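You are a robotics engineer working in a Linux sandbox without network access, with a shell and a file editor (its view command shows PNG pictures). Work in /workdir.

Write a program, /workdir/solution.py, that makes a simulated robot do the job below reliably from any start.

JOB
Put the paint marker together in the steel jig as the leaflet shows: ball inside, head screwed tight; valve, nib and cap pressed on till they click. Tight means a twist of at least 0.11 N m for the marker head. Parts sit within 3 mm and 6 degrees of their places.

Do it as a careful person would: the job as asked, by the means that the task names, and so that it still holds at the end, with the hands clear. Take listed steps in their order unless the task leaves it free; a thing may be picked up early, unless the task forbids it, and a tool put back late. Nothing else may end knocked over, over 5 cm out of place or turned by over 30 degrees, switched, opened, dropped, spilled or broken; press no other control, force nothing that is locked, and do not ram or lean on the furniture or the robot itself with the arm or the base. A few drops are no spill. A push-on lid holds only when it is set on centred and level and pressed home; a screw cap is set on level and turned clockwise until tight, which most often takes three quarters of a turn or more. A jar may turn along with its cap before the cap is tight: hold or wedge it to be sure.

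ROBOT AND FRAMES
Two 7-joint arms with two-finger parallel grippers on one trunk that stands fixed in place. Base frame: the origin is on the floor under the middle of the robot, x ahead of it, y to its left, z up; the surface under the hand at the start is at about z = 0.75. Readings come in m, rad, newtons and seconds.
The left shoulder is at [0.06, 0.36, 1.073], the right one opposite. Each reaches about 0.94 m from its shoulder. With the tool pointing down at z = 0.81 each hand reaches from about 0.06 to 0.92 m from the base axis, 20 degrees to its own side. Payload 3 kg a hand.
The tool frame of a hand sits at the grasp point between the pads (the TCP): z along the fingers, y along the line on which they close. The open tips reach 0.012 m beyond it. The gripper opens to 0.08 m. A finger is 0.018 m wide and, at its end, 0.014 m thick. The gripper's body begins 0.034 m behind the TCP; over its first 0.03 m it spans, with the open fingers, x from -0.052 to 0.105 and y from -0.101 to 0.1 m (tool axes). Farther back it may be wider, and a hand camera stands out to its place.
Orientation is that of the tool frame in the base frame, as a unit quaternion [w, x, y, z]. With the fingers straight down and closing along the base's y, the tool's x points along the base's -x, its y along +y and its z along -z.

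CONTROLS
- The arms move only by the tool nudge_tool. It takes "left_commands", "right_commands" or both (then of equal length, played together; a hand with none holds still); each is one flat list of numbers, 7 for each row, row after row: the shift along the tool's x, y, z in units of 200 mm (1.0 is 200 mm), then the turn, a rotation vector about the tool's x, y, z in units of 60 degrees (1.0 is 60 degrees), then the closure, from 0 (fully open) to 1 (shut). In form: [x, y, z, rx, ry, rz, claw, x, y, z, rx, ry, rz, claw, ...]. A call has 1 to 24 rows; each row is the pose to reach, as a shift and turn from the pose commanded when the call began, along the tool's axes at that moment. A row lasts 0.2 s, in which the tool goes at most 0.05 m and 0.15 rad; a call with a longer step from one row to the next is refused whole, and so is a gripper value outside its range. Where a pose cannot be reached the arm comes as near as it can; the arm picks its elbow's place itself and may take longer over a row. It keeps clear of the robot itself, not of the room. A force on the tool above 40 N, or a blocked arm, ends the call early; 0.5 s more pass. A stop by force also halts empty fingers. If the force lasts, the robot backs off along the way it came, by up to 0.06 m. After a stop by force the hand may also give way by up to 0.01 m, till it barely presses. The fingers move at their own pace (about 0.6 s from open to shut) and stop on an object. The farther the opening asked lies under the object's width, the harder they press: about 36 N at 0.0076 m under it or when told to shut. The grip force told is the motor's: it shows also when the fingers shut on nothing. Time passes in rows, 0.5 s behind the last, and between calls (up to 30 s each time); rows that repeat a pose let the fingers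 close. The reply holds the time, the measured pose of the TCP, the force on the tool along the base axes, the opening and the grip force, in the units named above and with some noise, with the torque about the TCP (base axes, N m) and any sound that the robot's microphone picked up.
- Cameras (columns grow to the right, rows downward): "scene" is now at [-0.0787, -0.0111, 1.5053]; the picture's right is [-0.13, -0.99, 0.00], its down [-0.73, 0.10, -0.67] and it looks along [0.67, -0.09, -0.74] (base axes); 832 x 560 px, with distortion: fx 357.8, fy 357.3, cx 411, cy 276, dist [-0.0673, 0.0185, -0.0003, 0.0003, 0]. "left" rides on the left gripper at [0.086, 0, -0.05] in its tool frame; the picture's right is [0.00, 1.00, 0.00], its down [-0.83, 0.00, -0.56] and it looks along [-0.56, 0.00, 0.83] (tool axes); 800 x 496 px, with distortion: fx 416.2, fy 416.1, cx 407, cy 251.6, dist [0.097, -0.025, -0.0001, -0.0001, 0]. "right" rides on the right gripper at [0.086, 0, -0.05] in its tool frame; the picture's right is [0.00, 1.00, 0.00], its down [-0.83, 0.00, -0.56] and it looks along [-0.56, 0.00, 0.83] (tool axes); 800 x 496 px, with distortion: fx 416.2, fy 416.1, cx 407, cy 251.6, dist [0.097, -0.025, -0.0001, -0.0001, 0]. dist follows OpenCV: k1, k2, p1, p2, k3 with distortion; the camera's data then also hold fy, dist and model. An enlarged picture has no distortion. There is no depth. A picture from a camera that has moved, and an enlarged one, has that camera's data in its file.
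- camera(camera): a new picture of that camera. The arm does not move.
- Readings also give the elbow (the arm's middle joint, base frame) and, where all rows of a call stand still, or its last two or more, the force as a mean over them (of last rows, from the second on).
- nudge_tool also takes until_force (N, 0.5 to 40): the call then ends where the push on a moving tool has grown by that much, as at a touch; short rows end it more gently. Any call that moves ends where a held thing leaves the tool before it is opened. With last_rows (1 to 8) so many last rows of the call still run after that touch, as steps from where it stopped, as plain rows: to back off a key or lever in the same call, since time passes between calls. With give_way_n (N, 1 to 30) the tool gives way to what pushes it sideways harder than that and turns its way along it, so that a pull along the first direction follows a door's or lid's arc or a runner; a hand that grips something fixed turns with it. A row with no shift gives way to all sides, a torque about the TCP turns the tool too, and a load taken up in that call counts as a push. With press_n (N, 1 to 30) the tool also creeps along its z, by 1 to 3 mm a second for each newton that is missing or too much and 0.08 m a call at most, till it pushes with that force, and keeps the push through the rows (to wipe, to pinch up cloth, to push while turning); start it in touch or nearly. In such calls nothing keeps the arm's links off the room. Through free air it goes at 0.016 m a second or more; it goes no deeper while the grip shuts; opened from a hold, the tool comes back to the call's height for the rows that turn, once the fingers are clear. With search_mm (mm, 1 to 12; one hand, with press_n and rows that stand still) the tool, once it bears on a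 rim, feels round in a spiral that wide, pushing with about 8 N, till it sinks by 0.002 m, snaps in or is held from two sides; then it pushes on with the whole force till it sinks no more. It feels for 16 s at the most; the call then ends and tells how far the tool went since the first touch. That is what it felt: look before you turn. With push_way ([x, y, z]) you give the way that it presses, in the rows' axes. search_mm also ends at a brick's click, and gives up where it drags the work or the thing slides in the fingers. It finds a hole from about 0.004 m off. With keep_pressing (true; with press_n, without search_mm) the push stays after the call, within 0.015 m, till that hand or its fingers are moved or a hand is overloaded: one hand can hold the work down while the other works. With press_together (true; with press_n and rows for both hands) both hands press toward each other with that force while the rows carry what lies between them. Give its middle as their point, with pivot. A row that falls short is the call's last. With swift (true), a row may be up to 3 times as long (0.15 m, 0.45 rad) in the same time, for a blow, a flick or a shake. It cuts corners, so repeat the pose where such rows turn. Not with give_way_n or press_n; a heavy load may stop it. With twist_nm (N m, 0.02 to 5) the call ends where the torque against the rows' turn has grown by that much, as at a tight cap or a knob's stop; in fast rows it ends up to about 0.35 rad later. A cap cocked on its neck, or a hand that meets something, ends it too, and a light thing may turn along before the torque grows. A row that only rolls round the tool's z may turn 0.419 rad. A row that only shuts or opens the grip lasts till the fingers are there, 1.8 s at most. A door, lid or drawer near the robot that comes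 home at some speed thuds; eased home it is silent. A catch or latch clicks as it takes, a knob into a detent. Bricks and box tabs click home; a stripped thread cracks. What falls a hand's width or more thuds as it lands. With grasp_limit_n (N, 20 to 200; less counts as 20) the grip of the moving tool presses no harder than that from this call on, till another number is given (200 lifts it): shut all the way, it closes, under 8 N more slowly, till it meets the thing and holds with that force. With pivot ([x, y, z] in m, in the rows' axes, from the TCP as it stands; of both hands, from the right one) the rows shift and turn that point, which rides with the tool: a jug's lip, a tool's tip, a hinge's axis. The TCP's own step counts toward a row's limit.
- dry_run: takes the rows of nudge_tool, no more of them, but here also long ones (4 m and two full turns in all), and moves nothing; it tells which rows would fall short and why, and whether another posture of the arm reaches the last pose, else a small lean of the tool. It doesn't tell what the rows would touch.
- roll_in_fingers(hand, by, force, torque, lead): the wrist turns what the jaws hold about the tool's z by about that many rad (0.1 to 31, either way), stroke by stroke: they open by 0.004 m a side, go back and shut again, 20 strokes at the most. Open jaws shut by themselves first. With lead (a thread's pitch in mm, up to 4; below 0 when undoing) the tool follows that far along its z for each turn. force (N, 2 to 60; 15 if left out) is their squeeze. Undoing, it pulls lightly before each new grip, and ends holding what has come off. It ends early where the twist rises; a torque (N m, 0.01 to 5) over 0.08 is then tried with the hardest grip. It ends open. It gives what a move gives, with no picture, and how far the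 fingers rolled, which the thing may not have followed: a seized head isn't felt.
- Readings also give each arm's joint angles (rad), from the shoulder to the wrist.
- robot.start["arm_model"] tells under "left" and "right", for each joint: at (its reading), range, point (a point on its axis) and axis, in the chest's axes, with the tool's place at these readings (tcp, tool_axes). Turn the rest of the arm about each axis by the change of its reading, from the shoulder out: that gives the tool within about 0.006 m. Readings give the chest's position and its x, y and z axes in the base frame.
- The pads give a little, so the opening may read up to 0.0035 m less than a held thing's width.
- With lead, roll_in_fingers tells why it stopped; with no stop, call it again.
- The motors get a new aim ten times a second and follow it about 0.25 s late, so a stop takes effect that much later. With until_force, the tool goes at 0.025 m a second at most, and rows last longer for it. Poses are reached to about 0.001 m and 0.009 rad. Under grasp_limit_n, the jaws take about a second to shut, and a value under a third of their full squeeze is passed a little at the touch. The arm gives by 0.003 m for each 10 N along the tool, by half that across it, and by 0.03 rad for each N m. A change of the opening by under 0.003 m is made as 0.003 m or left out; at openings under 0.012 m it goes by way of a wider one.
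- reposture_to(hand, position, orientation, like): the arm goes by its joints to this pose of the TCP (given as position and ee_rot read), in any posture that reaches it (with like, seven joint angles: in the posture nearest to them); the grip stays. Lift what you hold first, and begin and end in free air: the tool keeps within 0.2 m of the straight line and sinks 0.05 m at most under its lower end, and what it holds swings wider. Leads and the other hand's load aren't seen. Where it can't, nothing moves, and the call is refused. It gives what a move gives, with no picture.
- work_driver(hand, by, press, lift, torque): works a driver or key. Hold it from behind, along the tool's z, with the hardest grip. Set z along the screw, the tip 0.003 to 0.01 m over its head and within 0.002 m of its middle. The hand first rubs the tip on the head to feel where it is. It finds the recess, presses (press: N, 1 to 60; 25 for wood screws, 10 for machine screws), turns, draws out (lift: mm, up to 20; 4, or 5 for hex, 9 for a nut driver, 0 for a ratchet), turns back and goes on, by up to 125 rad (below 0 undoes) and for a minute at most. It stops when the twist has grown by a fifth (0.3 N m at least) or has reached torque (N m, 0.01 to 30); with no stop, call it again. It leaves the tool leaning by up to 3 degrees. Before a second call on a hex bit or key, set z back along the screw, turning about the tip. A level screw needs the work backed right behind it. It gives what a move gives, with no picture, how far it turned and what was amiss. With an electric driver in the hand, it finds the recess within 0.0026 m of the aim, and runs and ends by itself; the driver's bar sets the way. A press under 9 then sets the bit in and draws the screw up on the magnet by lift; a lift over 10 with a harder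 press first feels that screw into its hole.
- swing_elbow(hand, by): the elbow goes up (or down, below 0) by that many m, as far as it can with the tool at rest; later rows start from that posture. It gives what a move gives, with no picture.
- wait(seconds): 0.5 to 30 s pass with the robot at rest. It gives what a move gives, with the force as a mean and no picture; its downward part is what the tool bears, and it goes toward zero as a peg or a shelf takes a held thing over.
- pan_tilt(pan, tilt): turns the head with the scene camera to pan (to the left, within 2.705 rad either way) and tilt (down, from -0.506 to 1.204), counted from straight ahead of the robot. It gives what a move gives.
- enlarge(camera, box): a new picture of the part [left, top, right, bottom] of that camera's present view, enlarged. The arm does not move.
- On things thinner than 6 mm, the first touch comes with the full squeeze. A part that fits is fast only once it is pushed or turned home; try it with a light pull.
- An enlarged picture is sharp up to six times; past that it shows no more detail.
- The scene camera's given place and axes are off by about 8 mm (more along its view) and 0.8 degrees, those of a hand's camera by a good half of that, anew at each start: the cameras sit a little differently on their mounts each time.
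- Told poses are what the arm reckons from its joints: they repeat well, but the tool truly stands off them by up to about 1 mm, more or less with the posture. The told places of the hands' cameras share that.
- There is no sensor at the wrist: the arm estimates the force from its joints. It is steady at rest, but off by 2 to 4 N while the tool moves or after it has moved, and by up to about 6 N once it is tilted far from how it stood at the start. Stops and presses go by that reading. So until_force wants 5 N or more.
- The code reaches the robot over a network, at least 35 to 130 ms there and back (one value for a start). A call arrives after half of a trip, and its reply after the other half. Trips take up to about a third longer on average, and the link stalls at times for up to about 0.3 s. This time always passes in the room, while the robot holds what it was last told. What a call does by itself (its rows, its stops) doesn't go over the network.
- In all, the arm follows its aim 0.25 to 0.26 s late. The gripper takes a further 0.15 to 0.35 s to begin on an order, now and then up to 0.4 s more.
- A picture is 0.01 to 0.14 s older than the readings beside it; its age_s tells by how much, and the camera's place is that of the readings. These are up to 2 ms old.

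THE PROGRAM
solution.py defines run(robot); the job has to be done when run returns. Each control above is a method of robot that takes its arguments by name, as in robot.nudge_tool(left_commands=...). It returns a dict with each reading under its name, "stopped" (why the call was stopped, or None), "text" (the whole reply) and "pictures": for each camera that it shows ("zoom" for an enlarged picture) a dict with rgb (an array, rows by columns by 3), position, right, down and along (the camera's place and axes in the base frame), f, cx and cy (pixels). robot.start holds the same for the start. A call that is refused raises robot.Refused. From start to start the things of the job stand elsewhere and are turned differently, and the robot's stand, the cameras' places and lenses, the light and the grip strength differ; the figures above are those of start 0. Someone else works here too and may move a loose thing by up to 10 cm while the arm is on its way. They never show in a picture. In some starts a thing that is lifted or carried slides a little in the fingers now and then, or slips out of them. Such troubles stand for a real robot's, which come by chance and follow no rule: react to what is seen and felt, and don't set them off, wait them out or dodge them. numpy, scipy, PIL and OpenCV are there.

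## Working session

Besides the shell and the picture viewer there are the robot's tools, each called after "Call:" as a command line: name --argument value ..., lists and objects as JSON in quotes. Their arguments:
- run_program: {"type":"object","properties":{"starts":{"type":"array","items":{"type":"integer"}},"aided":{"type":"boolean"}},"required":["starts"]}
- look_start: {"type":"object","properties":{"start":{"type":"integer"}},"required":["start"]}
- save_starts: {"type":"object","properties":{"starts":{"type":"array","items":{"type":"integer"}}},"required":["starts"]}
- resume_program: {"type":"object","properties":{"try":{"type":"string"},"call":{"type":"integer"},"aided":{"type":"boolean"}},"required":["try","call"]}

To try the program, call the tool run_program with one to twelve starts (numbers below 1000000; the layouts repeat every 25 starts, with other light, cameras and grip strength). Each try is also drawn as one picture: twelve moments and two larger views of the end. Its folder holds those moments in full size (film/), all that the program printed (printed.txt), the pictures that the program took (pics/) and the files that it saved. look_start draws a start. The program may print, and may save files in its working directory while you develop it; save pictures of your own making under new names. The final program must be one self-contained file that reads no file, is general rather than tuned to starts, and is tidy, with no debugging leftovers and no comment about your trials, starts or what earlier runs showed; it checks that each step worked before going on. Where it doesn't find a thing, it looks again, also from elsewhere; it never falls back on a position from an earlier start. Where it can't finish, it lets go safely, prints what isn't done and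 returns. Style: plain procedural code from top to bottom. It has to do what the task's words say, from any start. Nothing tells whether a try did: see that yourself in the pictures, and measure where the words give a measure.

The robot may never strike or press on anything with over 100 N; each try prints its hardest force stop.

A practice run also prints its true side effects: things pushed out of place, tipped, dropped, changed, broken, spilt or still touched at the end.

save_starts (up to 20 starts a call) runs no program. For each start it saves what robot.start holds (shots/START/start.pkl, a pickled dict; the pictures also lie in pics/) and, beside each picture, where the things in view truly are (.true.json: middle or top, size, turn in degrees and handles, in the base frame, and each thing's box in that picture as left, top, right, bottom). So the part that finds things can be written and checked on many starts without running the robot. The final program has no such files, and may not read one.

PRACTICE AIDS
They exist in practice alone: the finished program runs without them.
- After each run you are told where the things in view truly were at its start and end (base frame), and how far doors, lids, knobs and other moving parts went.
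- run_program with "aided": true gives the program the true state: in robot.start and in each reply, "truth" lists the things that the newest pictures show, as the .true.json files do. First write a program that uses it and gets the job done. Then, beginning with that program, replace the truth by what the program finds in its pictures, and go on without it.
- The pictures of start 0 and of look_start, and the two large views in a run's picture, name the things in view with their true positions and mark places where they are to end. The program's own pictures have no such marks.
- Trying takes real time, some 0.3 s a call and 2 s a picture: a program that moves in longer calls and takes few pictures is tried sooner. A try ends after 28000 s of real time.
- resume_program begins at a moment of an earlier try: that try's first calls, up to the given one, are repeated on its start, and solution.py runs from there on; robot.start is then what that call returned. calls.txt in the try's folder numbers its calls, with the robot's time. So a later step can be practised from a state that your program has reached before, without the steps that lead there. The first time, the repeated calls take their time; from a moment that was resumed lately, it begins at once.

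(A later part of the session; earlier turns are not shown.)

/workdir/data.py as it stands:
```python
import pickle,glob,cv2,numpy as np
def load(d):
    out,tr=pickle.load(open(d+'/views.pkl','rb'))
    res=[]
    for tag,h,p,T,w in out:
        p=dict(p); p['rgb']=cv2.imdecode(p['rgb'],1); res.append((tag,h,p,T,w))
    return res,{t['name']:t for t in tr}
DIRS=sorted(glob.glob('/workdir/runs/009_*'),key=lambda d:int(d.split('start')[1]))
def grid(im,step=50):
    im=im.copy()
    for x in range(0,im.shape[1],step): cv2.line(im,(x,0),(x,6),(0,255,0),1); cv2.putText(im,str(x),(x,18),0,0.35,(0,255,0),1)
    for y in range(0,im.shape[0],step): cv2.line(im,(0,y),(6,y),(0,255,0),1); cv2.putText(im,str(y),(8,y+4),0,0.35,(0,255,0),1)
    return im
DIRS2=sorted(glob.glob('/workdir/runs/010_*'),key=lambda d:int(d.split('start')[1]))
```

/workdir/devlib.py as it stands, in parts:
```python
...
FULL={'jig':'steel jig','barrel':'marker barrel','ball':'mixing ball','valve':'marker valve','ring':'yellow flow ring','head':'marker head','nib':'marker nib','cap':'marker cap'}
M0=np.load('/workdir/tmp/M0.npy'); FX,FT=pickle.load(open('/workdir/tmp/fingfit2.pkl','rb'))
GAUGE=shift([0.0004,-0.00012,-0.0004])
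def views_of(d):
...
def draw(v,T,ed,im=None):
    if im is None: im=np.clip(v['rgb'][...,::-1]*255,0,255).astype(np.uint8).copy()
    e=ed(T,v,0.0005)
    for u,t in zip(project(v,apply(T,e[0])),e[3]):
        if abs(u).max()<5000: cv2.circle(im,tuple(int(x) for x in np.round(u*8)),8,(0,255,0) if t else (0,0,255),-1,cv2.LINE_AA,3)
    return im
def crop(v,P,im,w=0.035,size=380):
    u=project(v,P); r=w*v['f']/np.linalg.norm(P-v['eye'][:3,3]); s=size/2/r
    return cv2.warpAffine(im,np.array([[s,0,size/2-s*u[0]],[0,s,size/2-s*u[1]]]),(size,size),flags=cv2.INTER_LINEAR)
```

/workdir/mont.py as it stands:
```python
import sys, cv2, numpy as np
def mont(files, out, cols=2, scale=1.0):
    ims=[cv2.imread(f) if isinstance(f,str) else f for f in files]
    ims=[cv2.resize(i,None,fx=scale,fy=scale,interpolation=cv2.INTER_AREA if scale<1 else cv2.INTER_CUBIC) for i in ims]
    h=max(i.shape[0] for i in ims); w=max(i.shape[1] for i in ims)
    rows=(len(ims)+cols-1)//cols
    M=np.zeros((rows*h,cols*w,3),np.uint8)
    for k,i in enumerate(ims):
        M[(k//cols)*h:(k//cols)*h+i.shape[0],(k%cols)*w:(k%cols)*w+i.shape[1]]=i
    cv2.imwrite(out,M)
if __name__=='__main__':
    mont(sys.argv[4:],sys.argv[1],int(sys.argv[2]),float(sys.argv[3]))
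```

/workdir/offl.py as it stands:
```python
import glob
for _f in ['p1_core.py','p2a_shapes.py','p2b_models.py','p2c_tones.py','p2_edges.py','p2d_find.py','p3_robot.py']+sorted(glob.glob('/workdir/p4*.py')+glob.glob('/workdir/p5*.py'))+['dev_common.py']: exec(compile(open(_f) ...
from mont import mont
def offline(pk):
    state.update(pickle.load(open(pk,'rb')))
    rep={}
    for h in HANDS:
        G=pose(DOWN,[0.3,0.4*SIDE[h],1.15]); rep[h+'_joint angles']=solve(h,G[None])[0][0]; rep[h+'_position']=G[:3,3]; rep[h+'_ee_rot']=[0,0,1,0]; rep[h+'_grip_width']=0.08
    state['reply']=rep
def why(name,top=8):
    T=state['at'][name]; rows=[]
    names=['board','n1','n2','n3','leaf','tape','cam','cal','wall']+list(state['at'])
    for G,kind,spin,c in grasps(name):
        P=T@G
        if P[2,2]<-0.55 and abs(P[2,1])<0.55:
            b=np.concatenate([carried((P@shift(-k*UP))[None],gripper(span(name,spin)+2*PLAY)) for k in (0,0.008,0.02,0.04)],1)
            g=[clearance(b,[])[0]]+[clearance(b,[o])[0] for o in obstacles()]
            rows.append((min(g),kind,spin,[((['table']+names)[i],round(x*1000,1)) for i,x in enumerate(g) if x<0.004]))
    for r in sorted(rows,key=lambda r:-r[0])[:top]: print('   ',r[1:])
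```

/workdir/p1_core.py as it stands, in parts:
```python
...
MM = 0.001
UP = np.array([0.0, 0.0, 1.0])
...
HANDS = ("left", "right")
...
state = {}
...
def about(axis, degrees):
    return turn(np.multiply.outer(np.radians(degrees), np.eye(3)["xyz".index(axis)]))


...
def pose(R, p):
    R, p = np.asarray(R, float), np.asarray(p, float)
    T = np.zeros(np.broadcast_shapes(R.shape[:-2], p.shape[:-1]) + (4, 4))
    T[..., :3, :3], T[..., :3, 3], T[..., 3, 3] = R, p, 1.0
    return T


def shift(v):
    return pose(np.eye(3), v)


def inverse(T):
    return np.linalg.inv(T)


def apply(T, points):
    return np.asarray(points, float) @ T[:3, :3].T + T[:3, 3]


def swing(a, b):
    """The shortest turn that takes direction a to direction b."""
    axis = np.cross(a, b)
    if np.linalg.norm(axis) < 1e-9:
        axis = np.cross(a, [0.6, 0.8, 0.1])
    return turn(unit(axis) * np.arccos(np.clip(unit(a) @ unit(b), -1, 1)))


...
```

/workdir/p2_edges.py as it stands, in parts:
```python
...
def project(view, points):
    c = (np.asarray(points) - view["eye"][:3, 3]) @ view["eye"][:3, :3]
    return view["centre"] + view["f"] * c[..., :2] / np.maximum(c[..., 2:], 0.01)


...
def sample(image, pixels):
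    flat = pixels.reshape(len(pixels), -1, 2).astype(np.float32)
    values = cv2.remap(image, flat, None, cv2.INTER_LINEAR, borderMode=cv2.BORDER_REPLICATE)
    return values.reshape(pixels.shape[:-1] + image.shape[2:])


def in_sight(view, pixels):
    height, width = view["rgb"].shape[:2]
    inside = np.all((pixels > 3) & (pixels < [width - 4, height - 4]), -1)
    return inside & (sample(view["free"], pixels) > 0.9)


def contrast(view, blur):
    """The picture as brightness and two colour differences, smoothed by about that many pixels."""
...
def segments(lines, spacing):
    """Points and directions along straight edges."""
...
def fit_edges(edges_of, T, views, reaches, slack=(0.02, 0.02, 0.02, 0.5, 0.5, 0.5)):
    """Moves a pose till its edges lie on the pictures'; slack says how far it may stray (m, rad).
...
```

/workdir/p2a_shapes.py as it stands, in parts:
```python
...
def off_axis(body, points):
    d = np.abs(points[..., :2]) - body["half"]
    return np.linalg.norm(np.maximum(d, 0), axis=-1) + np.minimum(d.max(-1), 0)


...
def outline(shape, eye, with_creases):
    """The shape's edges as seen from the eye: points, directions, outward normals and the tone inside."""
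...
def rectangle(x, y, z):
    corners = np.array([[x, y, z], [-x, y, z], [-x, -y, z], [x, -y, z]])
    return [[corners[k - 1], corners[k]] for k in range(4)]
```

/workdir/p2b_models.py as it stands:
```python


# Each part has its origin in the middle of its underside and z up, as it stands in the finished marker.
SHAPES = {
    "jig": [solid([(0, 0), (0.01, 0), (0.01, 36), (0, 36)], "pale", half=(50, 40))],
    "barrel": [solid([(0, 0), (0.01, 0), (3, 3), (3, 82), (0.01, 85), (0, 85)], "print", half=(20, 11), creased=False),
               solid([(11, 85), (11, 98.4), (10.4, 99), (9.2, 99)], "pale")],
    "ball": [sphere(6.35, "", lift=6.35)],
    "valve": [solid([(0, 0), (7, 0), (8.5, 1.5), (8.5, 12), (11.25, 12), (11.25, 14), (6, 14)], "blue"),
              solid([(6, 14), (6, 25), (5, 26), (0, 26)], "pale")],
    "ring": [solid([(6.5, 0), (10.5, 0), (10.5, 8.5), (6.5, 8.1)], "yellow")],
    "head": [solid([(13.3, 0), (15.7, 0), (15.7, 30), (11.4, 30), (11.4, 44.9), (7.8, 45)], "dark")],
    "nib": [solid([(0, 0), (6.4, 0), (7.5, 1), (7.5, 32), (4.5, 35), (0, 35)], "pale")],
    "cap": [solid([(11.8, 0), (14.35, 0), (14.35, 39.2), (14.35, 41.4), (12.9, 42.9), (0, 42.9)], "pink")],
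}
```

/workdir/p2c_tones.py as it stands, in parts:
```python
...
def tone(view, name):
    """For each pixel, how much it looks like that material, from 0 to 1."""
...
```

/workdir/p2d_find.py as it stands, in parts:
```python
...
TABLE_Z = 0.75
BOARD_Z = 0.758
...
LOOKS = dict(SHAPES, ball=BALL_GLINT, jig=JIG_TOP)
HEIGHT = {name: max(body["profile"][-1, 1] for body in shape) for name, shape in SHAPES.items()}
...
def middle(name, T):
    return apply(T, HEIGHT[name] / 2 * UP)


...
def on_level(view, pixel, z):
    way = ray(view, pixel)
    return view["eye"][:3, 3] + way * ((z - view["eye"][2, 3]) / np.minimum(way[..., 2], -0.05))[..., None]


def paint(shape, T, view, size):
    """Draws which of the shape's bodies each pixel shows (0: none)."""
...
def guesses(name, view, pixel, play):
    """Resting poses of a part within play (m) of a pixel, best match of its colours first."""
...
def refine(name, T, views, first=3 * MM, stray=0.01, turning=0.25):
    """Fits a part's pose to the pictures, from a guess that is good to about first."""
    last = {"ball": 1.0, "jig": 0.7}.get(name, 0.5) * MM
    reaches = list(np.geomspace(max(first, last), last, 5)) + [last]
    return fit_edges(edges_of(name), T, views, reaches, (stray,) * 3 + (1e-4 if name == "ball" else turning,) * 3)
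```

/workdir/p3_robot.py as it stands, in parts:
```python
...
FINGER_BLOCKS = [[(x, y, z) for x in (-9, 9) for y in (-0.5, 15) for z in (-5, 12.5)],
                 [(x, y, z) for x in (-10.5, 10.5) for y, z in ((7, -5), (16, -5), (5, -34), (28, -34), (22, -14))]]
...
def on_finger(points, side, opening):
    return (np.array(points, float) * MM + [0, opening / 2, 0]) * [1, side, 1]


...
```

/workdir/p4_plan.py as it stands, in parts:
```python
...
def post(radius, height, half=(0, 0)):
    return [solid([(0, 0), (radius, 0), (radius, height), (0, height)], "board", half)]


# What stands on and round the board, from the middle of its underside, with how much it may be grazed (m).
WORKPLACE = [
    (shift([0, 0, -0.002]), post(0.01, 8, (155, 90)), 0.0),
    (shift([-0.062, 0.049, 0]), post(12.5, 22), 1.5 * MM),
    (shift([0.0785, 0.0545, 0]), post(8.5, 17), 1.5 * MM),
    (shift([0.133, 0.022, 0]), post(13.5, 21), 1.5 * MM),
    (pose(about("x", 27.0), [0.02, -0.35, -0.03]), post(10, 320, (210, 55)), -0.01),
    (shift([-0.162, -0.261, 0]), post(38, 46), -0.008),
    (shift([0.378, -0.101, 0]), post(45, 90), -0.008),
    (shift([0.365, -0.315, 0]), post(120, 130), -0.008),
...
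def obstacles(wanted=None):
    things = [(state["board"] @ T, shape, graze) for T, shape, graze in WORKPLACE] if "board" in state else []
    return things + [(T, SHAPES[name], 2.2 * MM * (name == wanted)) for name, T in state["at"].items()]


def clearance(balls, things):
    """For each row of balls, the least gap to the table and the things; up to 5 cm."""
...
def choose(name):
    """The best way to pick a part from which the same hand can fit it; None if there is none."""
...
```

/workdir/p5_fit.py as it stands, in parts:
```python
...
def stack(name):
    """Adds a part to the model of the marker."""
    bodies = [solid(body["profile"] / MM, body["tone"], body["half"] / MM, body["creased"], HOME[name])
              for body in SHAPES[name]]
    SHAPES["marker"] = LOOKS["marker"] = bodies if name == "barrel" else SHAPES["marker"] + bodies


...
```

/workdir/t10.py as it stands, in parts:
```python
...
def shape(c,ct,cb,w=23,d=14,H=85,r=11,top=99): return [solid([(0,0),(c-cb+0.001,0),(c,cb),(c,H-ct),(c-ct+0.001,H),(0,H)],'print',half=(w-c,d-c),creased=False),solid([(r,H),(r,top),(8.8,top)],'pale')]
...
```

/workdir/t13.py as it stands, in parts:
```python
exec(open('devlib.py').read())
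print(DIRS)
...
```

View /workdir/tmp/m.jpg

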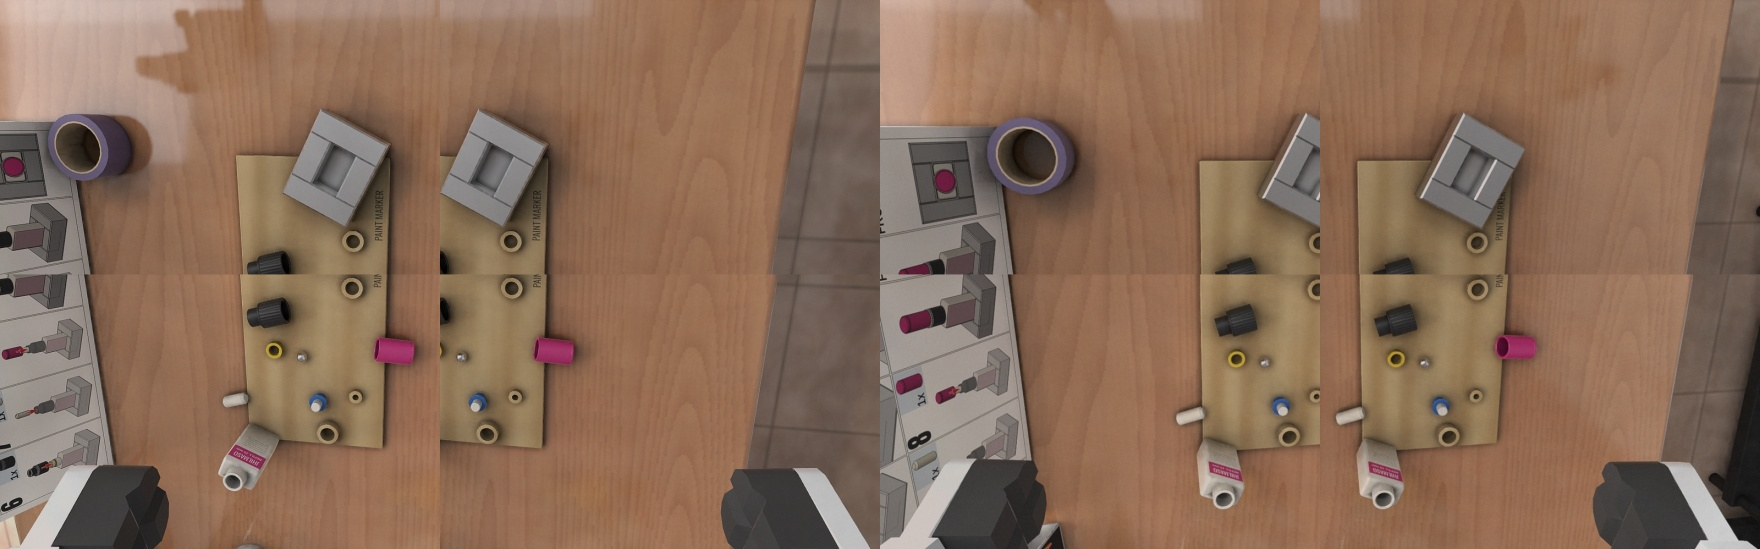

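```bash
cd /workdir && cat > p5_search.py <<'EOF'


# --------------------------------------------------------------- searching

WORK_AREA = np.array([[0.26, -0.4], [1.02, 0.44]])
SPOT_SIZE = {"jig": 28, "barrel": 16, "head": 12, "cap": 12, "valve": 7, "ring": 8, "nib": 8, "ball": 3.5}


def find_board(views):
    """The board's pose on the table, from its colour in views from above; None if it isn't there."""
    cells = np.stack(np.meshgrid(*[np.arange(low, high, 2 * MM) for low, high in WORK_AREA.T], [BOARD_Z]), -1)[:, :, 0]
    total, count = np.zeros((2,) + cells.shape[:2], np.float32)
    for view in views:
        pixels = project(view, cells)
        seen = in_sight(view, pixels)
        total += seen * (2 * sample(tone(view, "board"), pixels) - 1)
        count += seen
    offsets = np.stack(np.meshgrid(*[np.arange(-100, 101) * 2 * MM] * 2, [0]), -1)[:, :, 0]
    best = (0.0, None)
    for yaw in range(-15, 16, 3):
        outside = off_axis(WORKPLACE[0][1][0], offsets @ about("z", yaw))
        inner, outer = (outside < 0) & (outside > -0.02), (outside > 0) & (outside < 0.02)
        score = cv2.filter2D(total / np.maximum(count, 1), -1, np.float32(inner / inner.sum() - outer / outer.sum()))
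        _, peak, _, (column, row) = cv2.minMaxLoc(score)
        if peak > best[0]:
            best = (peak, pose(about("z", yaw), cells[row, column]))
    if best[0] < 0.5:
        return None
    points, along = segments(np.array(rectangle(155, 90, 0)) * MM, 4 * MM)[:2]
    edges = (points, along, points * (np.abs(along) < 0.5), np.full(len(points), "board"))
    T = fit_edges(lambda *_: edges, best[1], views, np.array([5, 3, 2, 1.5]) * MM, (0.01, 0.01, 1e-5, 1e-5, 1e-5, 0.05))[0]
    return shift((TABLE_Z - BOARD_Z) * UP) @ T


def spots(name, views):
    """Resting poses at which a part's colour stands out and nothing known is in the way, best match first."""
    peaks = []
    for view in views:
        seen = cv2.resize(tone(view, LOOKS[name][0]["tone"]) * view["free"], None, fx=0.5, fy=0.5, interpolation=cv2.INTER_AREA)
        size = 0.5 * SPOT_SIZE[name] * MM * view["f"] * -view["eye"][2, 2] / (view["eye"][2, 3] - BOARD_Z)
        blob = cv2.GaussianBlur(seen, (0, 0), 0.8 * size) - cv2.GaussianBlur(seen, (0, 0), 2 * size)
        top = (blob == cv2.dilate(blob, np.ones((9, 9), np.uint8))) & (blob > 0.04)
        peaks += [(blob[row, column], view, 2.0 * np.array([column, row])) for row, column in np.argwhere(top)]
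    things = [(T, shape, 0.0) for T, shape, _ in obstacles()[len(ON_BOARD):] if shape is not SHAPES[name]]
    found, places = [], []
    for _, view, pixel in sorted(peaks, key=lambda peak: -peak[0]):
        sight = on_level(view, pixel, BOARD_Z + np.arange(0.008, 0.3, 0.006))
        outside = np.any(sight[0, :2] < WORK_AREA[0]) or np.any(sight[0, :2] > WORK_AREA[1])
        if outside or sum(np.linalg.norm(place - sight[0]) < SPOT_SIZE[name] * MM for place in places) > 1:
            continue
        if len(found) < 8 and clearance(np.pad(sight, ((0, 0), (0, 1)))[None], things)[0] > 1.5 * MM:
            places.append(sight[0])
            found.append(guesses(name, view, pixel, (4 + SPOT_SIZE[name]) * MM)[0])
    return sorted(found, key=lambda spot: -spot[0])
EOF
python3 - <<'EOF'
import re
s=open('/workdir/p4_plan.py').read()
s=s.replace('''WORKPLACE = [
    (shift([0, 0, -0.002])''','''ON_BOARD = [
    (shift([0, 0, -0.002])''').replace('''post(13.5, 21), 1.5 * MM),
''','''post(13.5, 21), 1.5 * MM),
]
WORKPLACE = ON_BOARD + [
''')
open('/workdir/p4_plan.py','w').write(s)
EOF
cat > t14.py <<'EOF'
exec(open('offl.py').read())
from data import *
_s=open('devlib.py').read(); exec(_s[_s.index("M0=np.load"):])
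import sys
for d in DIRS:
    V,t=views_of(d)
    for h in HANDS:
        views=V[('tile',h)]
        for v in views:
            for side in (-1,1):
                for b in FINGER_BLOCKS:
                    Tt=v['eye']@inverse(M0)
                    cv2.fillConvexPoly(v['free'],cv2.convexHull(np.round(project(v,apply(Tt,on_finger(b,side,0.08)))).astype(np.int32)),0)
        t0=time.time(); B=find_board(views); state.update(board=B,at={})
        out='%s %s board %s %.1f |'%(d[-7:],h[0],(B[:2,3]-t[FULL['board']]['centre'][:2])*1000,np.degrees(B[1,0]))
        for n in SPOT_SIZE:
            sp=spots(n,views); P=np.array(t[FULL[n]]['centre'])
            ok=[np.linalg.norm(middle(n,T)-P)<0.015 for s,T in sp]
            g=[s for (s,T),o in zip(sp,ok) if o]; b=[s for (s,T),o in zip(sp,ok) if not o]
            out+=' %s %s/%s'%(n[:3],'%.2f'%g[0] if g else '----','%.2f'%b[0] if b else '    ')
            if g: state['at'][n]=[T for (s,T),o in zip(sp,ok) if o][0]
        print(out,'%.1fs'%(time.time()-t0))
EOF
python3 t14.py
```

```text
_start0 l board [-0.17 -2.52] -0.1 | jig 0.82/0.48 bar 0.77/0.41 hea 0.82/0.13 cap 0.90/     val 0.73/     rin 0.81/     nib 0.83/0.41 bal 0.84/0.27 5.1s
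_start0 r board [0.11 1.58] 0.1 | jig 0.33/0.43 bar 0.78/0.47 hea 0.79/0.42 cap 0.89/     val 0.73/     rin 0.78/     nib 0.82/0.21 bal 0.82/0.12 5.3s
_start2 l board [-0.25 -2.67] -0.3 | jig 0.92/0.33 bar 0.74/0.42 hea 0.78/0.39 cap 0.92/     val 0.81/     rin 0.77/     nib 0.86/0.64 bal 0.83/0.63 4.8s
_start2 r board [-0.2   2.04] 0.3 | jig 0.90/0.39 bar 0.78/0.43 hea 0.77/0.22 cap 0.92/     val 0.78/     rin 0.79/     nib 0.83/0.18 bal 0.80/0.46 4.6s
_start3 l board [-2.22 -2.2 ] -0.2 | jig 0.85/0.41 bar 0.77/0.46 hea 0.81/0.15 cap 0.88/     val 0.76/     rin 0.79/     nib 0.88/0.39 bal 0.79/0.47 4.7s
_start3 r board [-0.18  1.31] 0.3 | jig 0.88/0.46 bar 0.84/0.42 hea 0.87/0.08 cap 0.87/     val 0.76/     rin 0.81/     nib 0.88/0.35 bal 0.80/0.26 4.7s
_start5 l board [-1.18 -2.04] -0.4 | jig 0.87/0.40 bar 0.80/0.45 hea 0.84/0.19 cap 0.83/     val 0.75/     rin 0.79/     nib 0.79/0.49 bal 0.83/0.43 5.1s
_start5 r board [-0.48 -0.23] 0.1 | jig 0.85/0.35 bar 0.73/0.42 hea 0.34/0.15 cap 0.89/     val 0.73/     rin 0.77/     nib 0.83/0.37 bal 0.84/0.41 5.1s
_start7 l board [-1.8  -2.46] -0.1 | jig 0.68/0.46 bar ----/0.85 hea 0.75/0.38 cap 0.92/0.33 val 0.75/     rin 0.77/     nib 0.86/0.47 bal 0.80/0.62 4.1s
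_start7 r board [-0.49  1.95] 0.2 | jig 0.85/0.44 bar 0.86/0.38 hea 0.78/0.11 cap 0.92/     val 0.75/     rin 0.79/     nib 0.83/0.20 bal 0.79/0.29 3.4s
_start8 l board [-1.51 -3.89] -0.3 | jig 0.84/0.46 bar 0.83/0.58 hea 0.86/0.18 cap 0.93/     val 0.75/     rin 0.79/     nib 0.83/0.32 bal 0.80/0.39 3.9s
_start8 r board [0.08 4.1 ] 0.4 | jig 0.39/0.48 bar 0.83/0.54 hea 0.84/0.21 cap 0.92/0.36 val 0.77/     rin 0.80/     nib 0.79/0.44 bal 0.78/0.53 3.9s
start11 l board [-1.72 -0.36] -0.2 | jig 0.83/0.36 bar 0.72/0.45 hea 0.78/0.13 cap 0.83/     val 0.82/     rin 0.85/     nib 0.87/0.43 bal 0.80/0.43 3.7s
start11 r board [-1.24  1.41] 0.1 | jig 0.84/0.41 bar 0.72/0.44 hea 0.80/0.52 cap 0.83/     val 0.82/     rin 0.83/     nib 0.88/0.24 bal 0.78/0.24 3.5s
start15 l board [-1.6  -0.87] -0.4 | jig 0.86/0.41 bar 0.78/0.43 hea 0.81/0.25 cap 0.90/     val 0.70/     rin 0.81/     nib 0.83/0.34 bal 0.83/0.45 3.5s
start15 r board [-2.23  1.45] 0.4 | jig 0.85/0.34 bar 0.75/0.41 hea 0.82/0.07 cap 0.82/     val 0.74/     rin 0.71/     nib 0.83/0.29 bal 0.82/0.49 3.2s
start18 l board [-0.19 -2.19] -0.3 | jig 0.87/0.29 bar 0.63/0.44 hea 0.86/0.52 cap 0.90/     val 0.77/     rin 0.88/     nib 0.85/0.40 bal 0.81/0.45 3.9s
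start18 r board [0.69 3.76] 0.4 | jig 0.88/0.19 bar 0.73/0.44 hea 0.84/0.07 cap 0.88/     val 0.76/     rin 0.91/     nib 0.84/0.39 bal 0.79/0.50 3.6s
start19 l board [ 1.66 -2.42] -0.3 | jig 0.87/0.44 bar 0.78/0.44 hea 0.80/0.17 cap 0.88/     val 0.75/     rin 0.89/     nib 0.87/0.37 bal 0.80/0.43 3.6s
start19 r board [1.2  2.31] 0.3 | jig 0.90/0.46 bar 0.84/0.51 hea 0.83/0.50 cap 0.89/     val 0.74/     rin 0.86/     nib 0.85/0.45 bal 0.80/0.40 3.9s
start21 l board [-0.88  1.32] -0.1 | jig 0.88/0.42 bar ----/0.56 hea 0.75/0.54 cap 0.87/0.11 val 0.77/     rin 0.80/     nib 0.84/0.46 bal 0.79/0.50 3.8s
start21 r board [-1.73  1.28] 0.1 | jig 0.89/0.42 bar 0.76/0.25 hea 0.85/0.29 cap 0.87/     val 0.76/     rin 0.78/     nib 0.82/0.53 bal 0.79/0.36 4.0s
start24 l board [-1.52 -3.8 ] -0.3 | jig 0.83/0.35 bar 0.70/0.44 hea 0.77/0.33 cap 0.87/     val 0.80/     rin 0.80/     nib ----/0.56 bal 0.82/0.41 4.1s
start24 r board [-1.03  2.29] 0.2 | jig 0.90/0.37 bar 0.75/0.41 hea 0.83/0.51 cap 0.90/     val 0.78/     rin 0.74/     nib 0.79/0.51 bal 0.80/0.45 4.2s
```

```bash
cd /workdir && ls runs/016_start10/*ball* runs/016_start22/*ball* runs/01[345]*/*ball*.jpg; python3 - <<'EOF'
import pickle,cv2,glob,numpy as np,json
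from mont import mont
ims=[]
for f in sorted(glob.glob('runs/01[3-6]*/v*_ball.pkl'))[:6]:
    v=pickle.load(open(f,'rb')); ims.append(cv2.convertScaleAbs(cv2.imdecode(v['rgb'],1)[...,::-1],alpha=1.5))
from data import *
for d in DIRS2[:4]:
    o,t=load(d)
    for tag,h,p,T,w in o:
        if 'ball' in tag: ims.append(p['rgb'][...,::-1].copy())
mont(ims[:12],'tmp/m.jpg',4,0.45)
for s in (3,15):
    t=json.load(open(glob.glob('shots/%d/pics/*scene*.true.json'%s)[0]))
    print([(x['name'],x['centre'],x['tilt']) for x in t['things'] if x['name'] in('mixing ball','marker valve','paint marker board')])
EOF
```

```text
runs/013_start1/d013_ball.jpg
runs/013_start1/d014_ball_in.jpg
runs/013_start1/d015_ball_in.jpg
runs/013_start1/d016_ball_done.jpg
runs/014_start10/d005_ball.jpg
runs/014_start10/d006_ball_in.jpg
runs/014_start10/d007_ball_in.jpg
runs/014_start10/d008_ball_done.jpg
runs/014_start14/d005_ball.jpg
runs/014_start14/d006_ball_in.jpg
runs/014_start14/d007_ball_in.jpg
runs/014_start14/d008_ball_done.jpg
runs/014_start22/d005_ball.jpg
runs/014_start22/d006_ball_in.jpg
runs/014_start22/d007_ball_in.jpg
runs/014_start22/d008_ball_done.jpg
runs/015_start10/d005_ball.jpg
runs/015_start10/d006_ball_in.jpg
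runs/015_start10/d007_ball_in.jpg
runs/015_start10/d008_ball_done.jpg
runs/015_start22/d005_ball.jpg
runs/015_start22/d006_ball_in.jpg
runs/015_start22/d007_ball_in.jpg
runs/015_start22/d008_ball_done.jpg
runs/016_start10/ball.pkl
runs/016_start10/d008_ball.jpg
runs/016_start10/d009_ball_done.jpg
runs/016_start10/v008_ball.pkl
runs/016_start10/v009_ball_done.pkl
runs/016_start22/ball.pkl
runs/016_start22/d009_ball.jpg
runs/016_start22/d010_ball_done.jpg
runs/016_start22/d011_ball_done.jpg
runs/016_start22/v009_ball.pkl
runs/016_start22/v010_ball_done.pkl
runs/016_start22/v011_ball_done.pkl
[('mixing ball', [0.727, 0.1, 0.764], 0), ('marker valve', [0.763, 0.172, 0.771], 0), ('paint marker board', [0.68, 0.1, 0.761], 0)]
[('mixing ball', [0.565, 0.139, 0.772], 1), ('marker valve', [0.519, 0.045, 0.771], 0), ('paint marker board', [0.63, 0.1, 0.761], 0)]
```

View /workdir/tmp/m.jpg

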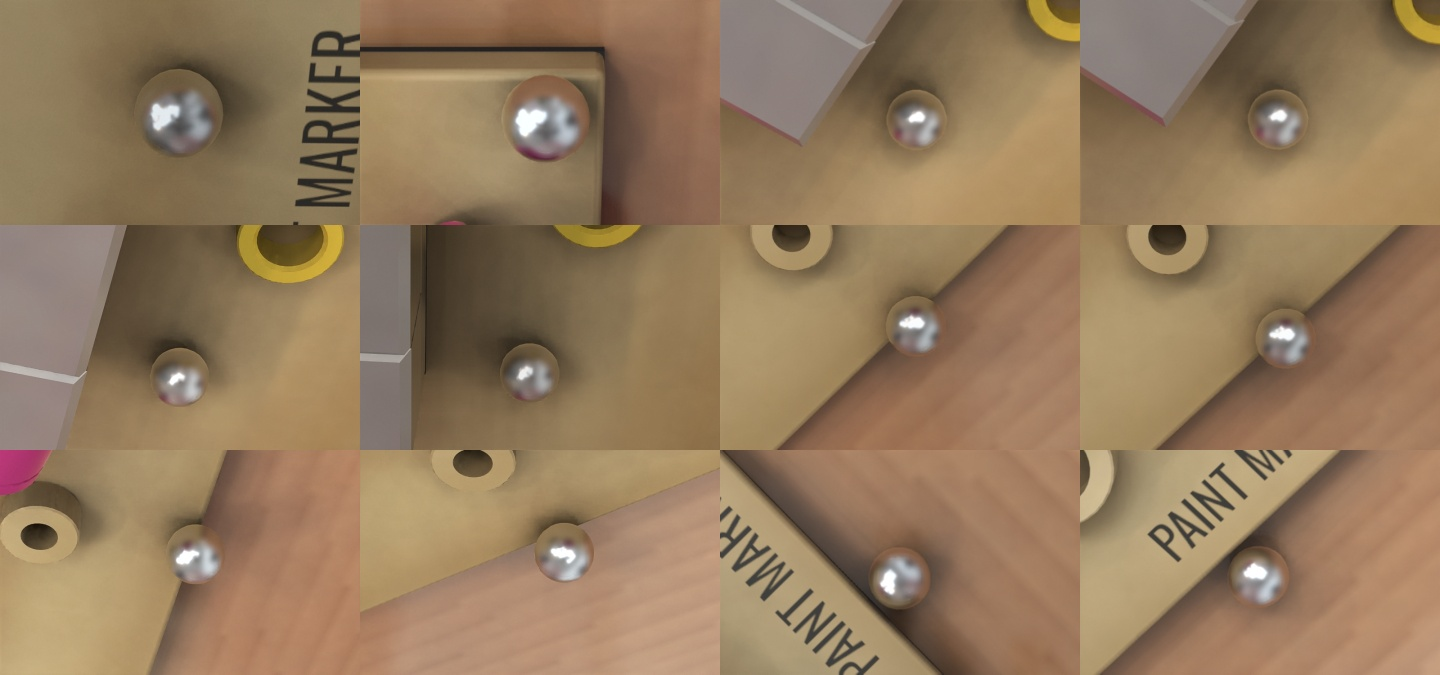

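```bash
cd /workdir && cat >> p2d_find.py <<'EOF'


def round_ball(T, view):
    """Finds the ball's faint but sharp outline round its blurred glint."""
    centre, radius = middle("ball", T), HEIGHT["ball"] / 2
    axes = swing(UP, centre - view["eye"][:3, 3])
    out = about("z", np.arange(0, 360, 7.5))[:, :, 0] @ axes.T
    pixel = np.linalg.norm(centre - view["eye"][:3, 3]) / view["f"]
    for across, along, step in ((3.2 * MM, 8 * MM, max(0.22 * MM, pixel)), (0.4 * MM, 4 * MM, 0.06 * MM)):
        aside = np.arange(-across, across, step)
        centres = centre + np.stack(np.meshgrid(aside, aside, np.linspace(-along, along, 7)), -1).reshape(-1, 3) @ axes.T
        half = max(0.8 * step, 1.3 * pixel)
        a, b, c, d = (sample(contrast(view, 0.6 * half / pixel), project(view, centres[:, None] + (radius + k * half) * out))
                      for k in (-3, -1, 1, 3))
        centre = centres[np.minimum(np.linalg.norm(c - b - (d - a) / 3, axis=2), 0.018).mean(1).argmax()]
    return shift(centre - radius * UP)


def likeness(name, T, view):
    """How well the colours in and round a part's outline bear it out, from -1 to 1."""
    canvas = paint(LOOKS[name], T, view, view["free"].shape)
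    border = (8 if name in ("jig", "barrel") else 2.8) * MM * view["f"] / np.linalg.norm(T[:3, 3] - view["eye"][:3, 3])
    away = cv2.distanceTransform(np.uint8(canvas == 0), cv2.DIST_L2, 3)
    inside, band = (canvas > 0) & (view["free"] > 0.5), (away > 0) & (away < border) & (view["free"] > 0.5)
    if inside.sum() < 50 or band.sum() < 50:
        return 0.0
    maps = np.array([tone(view, body["tone"]) for body in LOOKS[name]])
    return np.choose(canvas[inside] - 1, maps[:, inside]).mean() - maps[:, band].max(0).mean()
EOF
cat > t15.py <<'EOF'
exec(open('offl.py').read())
from data import *
_s=open('devlib.py').read(); exec(_s[_s.index("M0=np.load"):])
ims=[]
for d in DIRS2+DIRS:
    V,t=views_of(d); P=np.array(t[FULL['ball']]['centre'])
    for (tag,h),vs in V.items():
        if 'ball' in tag:
            for v in vs:
                G=guesses('ball',v,project(v,P),0.01)[0][1]; G,s=refine('ball',G,[v]); t0=time.time(); B=round_ball(G,v)
                def lev(T): return (on_level(v,project(v,middle('ball',T)),P[2])-P)[:2]*1000
                print(d[-7:],h[0],'%.2f'%np.linalg.norm(P-v['eye'][:3,3]),'glint',lev(G),'round',lev(B),'dz %.1f'%((middle('ball',B)-P)[2]*1000),'like %.2f sup %.2f'%(likeness('ball',G,v),s),'%.2f'%(time.time()-t0))
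                ims.append(crop(v,P,draw(v,B,lambda T,v,r:outline(SHAPES['ball'],apply(inverse(T),v['eye'][:3,3]),False)),0.012,160))
mont(ims[:40],'tmp/m.jpg',10,0.9)
EOF
python3 t15.py
```

```text
start28 l 0.25 glint [-0.58  0.67] round [-0.46  0.06] dz 5.2 like 0.87 sup 0.30 0.14
start28 l 0.25 glint [-0.46  0.85] round [-0.34  0.32] dz 5.9 like 0.86 sup 0.26 0.15
start28 r 0.26 glint [-0.26  0.35] round [-0.14 -0.17] dz 3.2 like 0.86 sup 0.37 0.14
start28 r 0.26 glint [ 0.24 -0.2 ] round [ 0.31 -0.34] dz -1.2 like 0.87 sup 0.31 0.13
start32 l 0.25 glint [-1.09  0.46] round [-1.03 -0.15] dz 4.2 like 0.88 sup 0.43 0.09
start32 l 0.25 glint [-0.73  0.36] round [-0.71 -0.23] dz 4.6 like 0.88 sup 0.42 0.08
start32 r 0.25 glint [-0.04  1.65] round [-0.33  0.9 ] dz 2.5 like 0.83 sup 0.42 0.08
start32 r 0.25 glint [-1.27  0.95] round [-0.57  0.73] dz 3.4 like 0.84 sup 0.41 0.08
start34 l 0.25 glint [-0.48  0.54] round [-0.57  0.37] dz 7.4 like 0.89 sup 0.48 0.09
start34 l 0.25 glint [-0.23  0.24] round [-0.24 -0.23] dz 4.0 like 0.89 sup 0.44 0.09
start34 r 0.26 glint [0.93 1.45] round [0.77 0.84] dz 3.9 like 0.87 sup 0.51 0.09
start34 r 0.25 glint [1.17 0.65] round [1.19 0.3 ] dz 4.8 like 0.88 sup 0.53 0.09
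start43 l 0.26 glint [ 0.14 -0.07] round [ 0.23 -0.06] dz 5.3 like 0.88 sup 0.49 0.09
start43 l 0.26 glint [-0.15  0.23] round [-0.15 -0.3 ] dz 3.5 like 0.85 sup 0.35 0.09
start43 r 0.25 glint [-1.03 -0.37] round [-1.22 -0.92] dz 1.9 like 0.83 sup 0.38 0.09
start43 r 0.25 glint [-1.06 -0.07] round [-0.85 -0.17] dz 3.5 like 0.87 sup 0.37 0.09
_start0 l 0.57 glint [ 0.4  -2.83] round [ 0.74 -2.11] dz -8.8 like 0.89 sup 0.58 0.08
_start0 r 0.57 glint [0.73 1.93] round [0.76 1.8 ] dz 8.7 like 0.88 sup 0.65 0.07
_start2 l 0.64 glint [-0.17 -3.13] round [-0.67 -2.73] dz 15.4 like 0.88 sup 0.72 0.08
_start2 r 0.63 glint [1.16 3.46] round [0.59 3.51] dz 9.1 like 0.87 sup 0.73 0.09
_start3 l 0.62 glint [-1.82 -2.02] round [-2.22 -2.35] dz 3.9 like 0.86 sup 0.58 0.07
_start3 r 0.66 glint [1.06 2.98] round [-0.01  1.88] dz -8.8 like 0.85 sup 0.59 0.07
_start5 l 0.61 glint [ 0.38 -2.07] round [ 0.08 -2.2 ] dz 8.3 like 0.88 sup 0.59 0.08
_start5 r 0.60 glint [0.87 0.58] round [0.39 0.22] dz 5.8 like 0.88 sup 0.59 0.09
_start7 l 0.65 glint [-1.39 -2.66] round [-1.87 -2.87] dz -10.4 like 0.83 sup 0.58 0.08
_start7 r 0.71 glint [0.38 3.69] round [0.59 3.15] dz -1.0 like 0.84 sup 0.61 0.07
_start8 l 0.57 glint [-0.81 -3.72] round [-0.69 -3.82] dz 5.4 like 0.89 sup 0.63 0.09
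_start8 r 0.61 glint [0.51 4.78] round [-0.01  4.46] dz -9.2 like 0.88 sup 0.64 0.09
start11 l 0.60 glint [-1.31 -0.45] round [-1.13 -0.7 ] dz 6.3 like 0.87 sup 0.61 0.09
start11 r 0.58 glint [-0.33  1.79] round [-0.25  1.71] dz 9.1 like 0.84 sup 0.57 0.09
start15 l 0.56 glint [-0.89 -0.46] round [-0.65  0.04] dz -20.3 like 0.88 sup 0.59 0.09
start15 r 0.61 glint [-1.83  2.51] round [-1.57  2.02] dz -5.2 like 0.89 sup 0.66 0.08
start18 l 0.56 glint [ 0.16 -0.92] round [ 0.26 -0.84] dz 8.9 like 0.88 sup 0.67 0.07
start18 r 0.58 glint [0.89 3.89] round [0.96 3.84] dz 7.5 like 0.87 sup 0.64 0.07
start19 l 0.59 glint [ 2.77 -2.27] round [ 2.75 -2.47] dz 11.9 like 0.84 sup 0.63 0.07
start19 r 0.63 glint [1.72 3.29] round [2.03 3.29] dz 14.6 like 0.85 sup 0.61 0.06
start21 l 0.62 glint [-0.37  0.96] round [-0.8   1.27] dz 1.2 like 0.85 sup 0.60 0.08
start21 r 0.59 glint [-0.81  1.89] round [-1.65  1.87] dz -9.3 like 0.83 sup 0.56 0.08
start24 l 0.65 glint [-0.21 -4.22] round [-0.55 -4.08] dz 4.5 like 0.88 sup 0.64 0.08
start24 r 0.62 glint [-0.12  3.1 ] round [-0.39  3.  ] dz 7.0 like 0.88 sup 0.63 0.07
```

View /workdir/tmp/m.jpg

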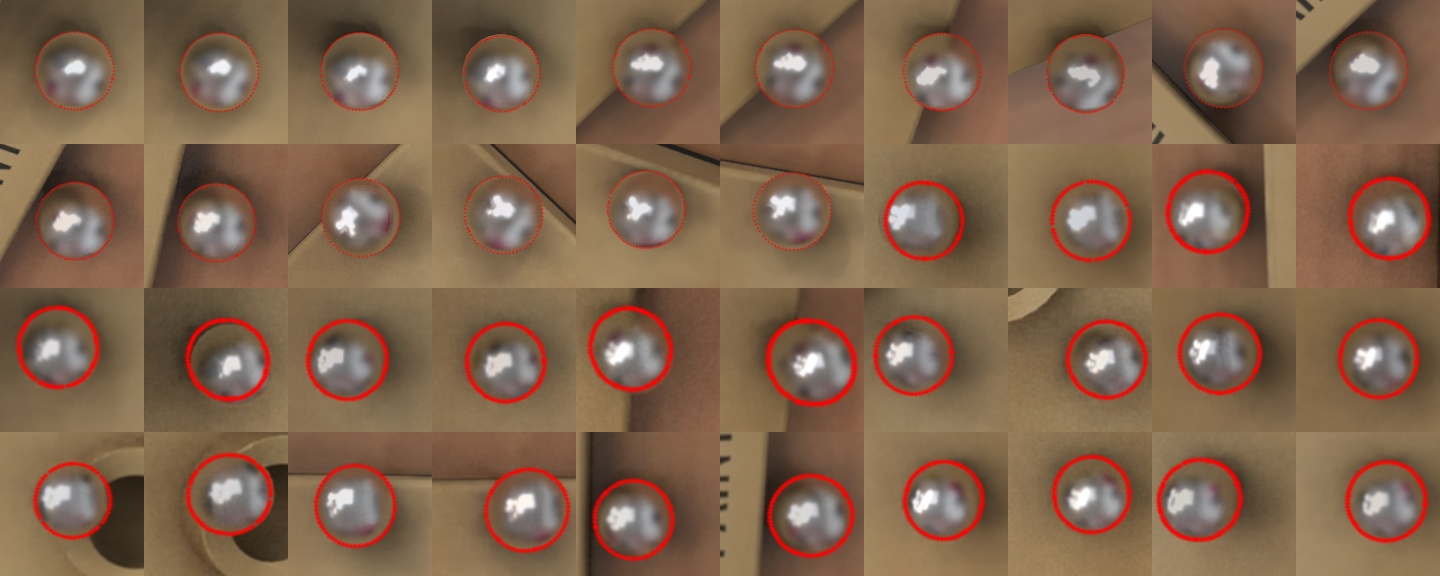

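```bash
cd /workdir && python3 - <<'EOF'
s=open('p2d_find.py').read()
a=s.index('def round_ball'); b=s.index('def likeness')
open('p2d_find.py','w').write(s[:a]+s[b:])
EOF
sed -i 's/sphere(6.35, "", lift=6.35)/sphere(6.5, "", lift=6.5)/' p2b_models.py
cat > t16.py <<'EOF'
exec(open('offl.py').read())
from data import *
_s=open('devlib.py').read(); exec(_s[_s.index("M0=np.load"):])
NESTS=[(-62,49,12.5,22),(78.5,54.5,8.5,17),(133,22,13.5,21)]
ims=[]
for d in DIRS2:
    V,t=views_of(d); B=shift(t[FULL['board']]['centre'][:2]+[0.75])
    for x,y,r,h in NESTS:
        P=apply(B,np.array([x,y,h])*MM)
        vs=[v for vv in V.values() for v in vv if in_sight(v,project(v,P+np.array([[.016,.016,0],[-.016,-.016,0],[.016,-.016,0],[-.016,.016,0]]))).all() and np.linalg.norm(v['eye'][:3,3]-P)<0.35]
        if not vs: continue
        def ed(T,v,reach):
            a=about('z',np.arange(0,360,6.))
            return a[:,:,0]*r*MM,a[:,:,1],a[:,:,0],np.full(60,'')
        T,s=fit_edges(ed,shift(P),vs,np.array([2,1.5,1,.7,.5])*MM,(0.01,0.01,0.01,1e-5,1e-5,1e-5))
        print(d[-7:],len(vs),(T[:3,3]-B[:3,3])*1000,'%.2f'%s)
        ims+=[crop(v,P,draw(v,T,ed),0.022,220) for v in vs[:3]]
V,t=views_of(DIRS[7]); P=np.array(t[FULL['ball']]['centre'])
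ims=[crop(v,P,np.clip(v['rgb'][...,::-1]*255,0,255).astype(np.uint8),0.03,220) for k,vv in V.items() if 'ball' in k[0] for v in vv]+ims
mont(ims[:28],'tmp/m.jpg',7,1)
EOF
python3 t16.py
```

```text
start28 3 [80.05 54.54 15.59] 0.57
```

View /workdir/tmp/m.jpg

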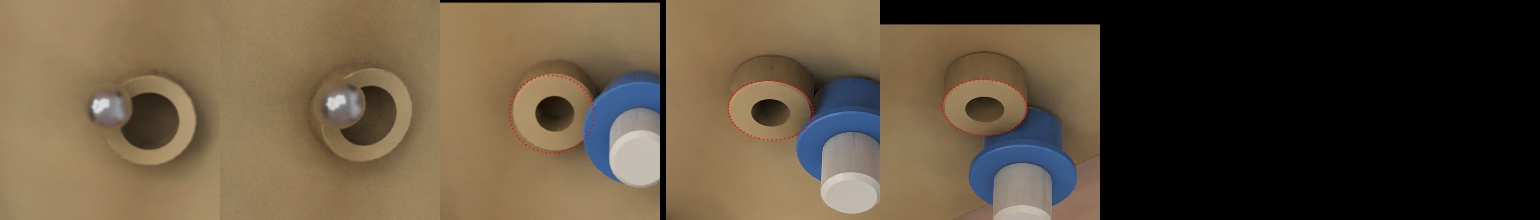

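```bash
cd /workdir && cat > t16.py <<'EOF'
exec(open('offl.py').read())
from data import *
_s=open('devlib.py').read(); exec(_s[_s.index("M0=np.load"):])
NESTS=[(-62,49,12.5,16),(78.5,54.5,8.5,16),(133,22,13.5,22)]
res={k:[] for k in range(3)}; ims=[]
for d in DIRS:
    V,t=views_of(d)
    for hh in HANDS:
      views=V[('tile',hh)]; B=find_board(views)
      for k,(x,y,r,h) in enumerate(NESTS):
        P=apply(B,np.array([x,y,h])*MM)
        vs=[v for v in views if in_sight(v,project(v,P+np.array([[.016,.016,0],[-.016,-.016,0],[.016,-.016,0],[-.016,.016,0]]))).all()]
        if not vs: continue
        best=[]
        for rr in r+np.arange(-1.5,1.6,0.5):
            def ed(T,v,reach):
                a=about('z',np.arange(0,360,6.))
                return a[:,:,0]*rr*MM,a[:,:,1],a[:,:,0],np.full(60,'')
            T,s=fit_edges(ed,shift(P),vs[:1],np.array([3,2,1.5,1,.7])*MM,(0.01,0.01,1e-5,1e-5,1e-5,1e-5)); best.append((s,rr,T))
        s,rr,T=max(best,key=lambda b:b[0])
        res[k].append(np.r_[apply(inverse(B),T[:3,3])*1000,rr,s,hh=='left'])
for k in res:
    a=np.array(res[k]); print(np.median(a[a[:,5]==1],0),np.median(a[a[:,5]==0],0),a.std(0))
EOF
python3 t16.py
```

```text
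[-59.9   49.86  16.    12.5    0.9    1.  ] [-59.54  50.42  16.    12.5    0.84   0.  ] [0.29 0.39 0.   0.   0.08 0.5 ]
[79.47 54.72 16.    8.5   0.74  1.  ] [80.25 55.22 16.    8.5   0.69  0.  ] [0.52 0.38 0.   0.14 0.08 0.5 ]
[131.46  19.85  22.    14.     0.76   1.  ] [132.23  20.12  22.    14.     0.77   0.  ] [0.61 0.34 0.   0.22 0.08 0.5 ]
```

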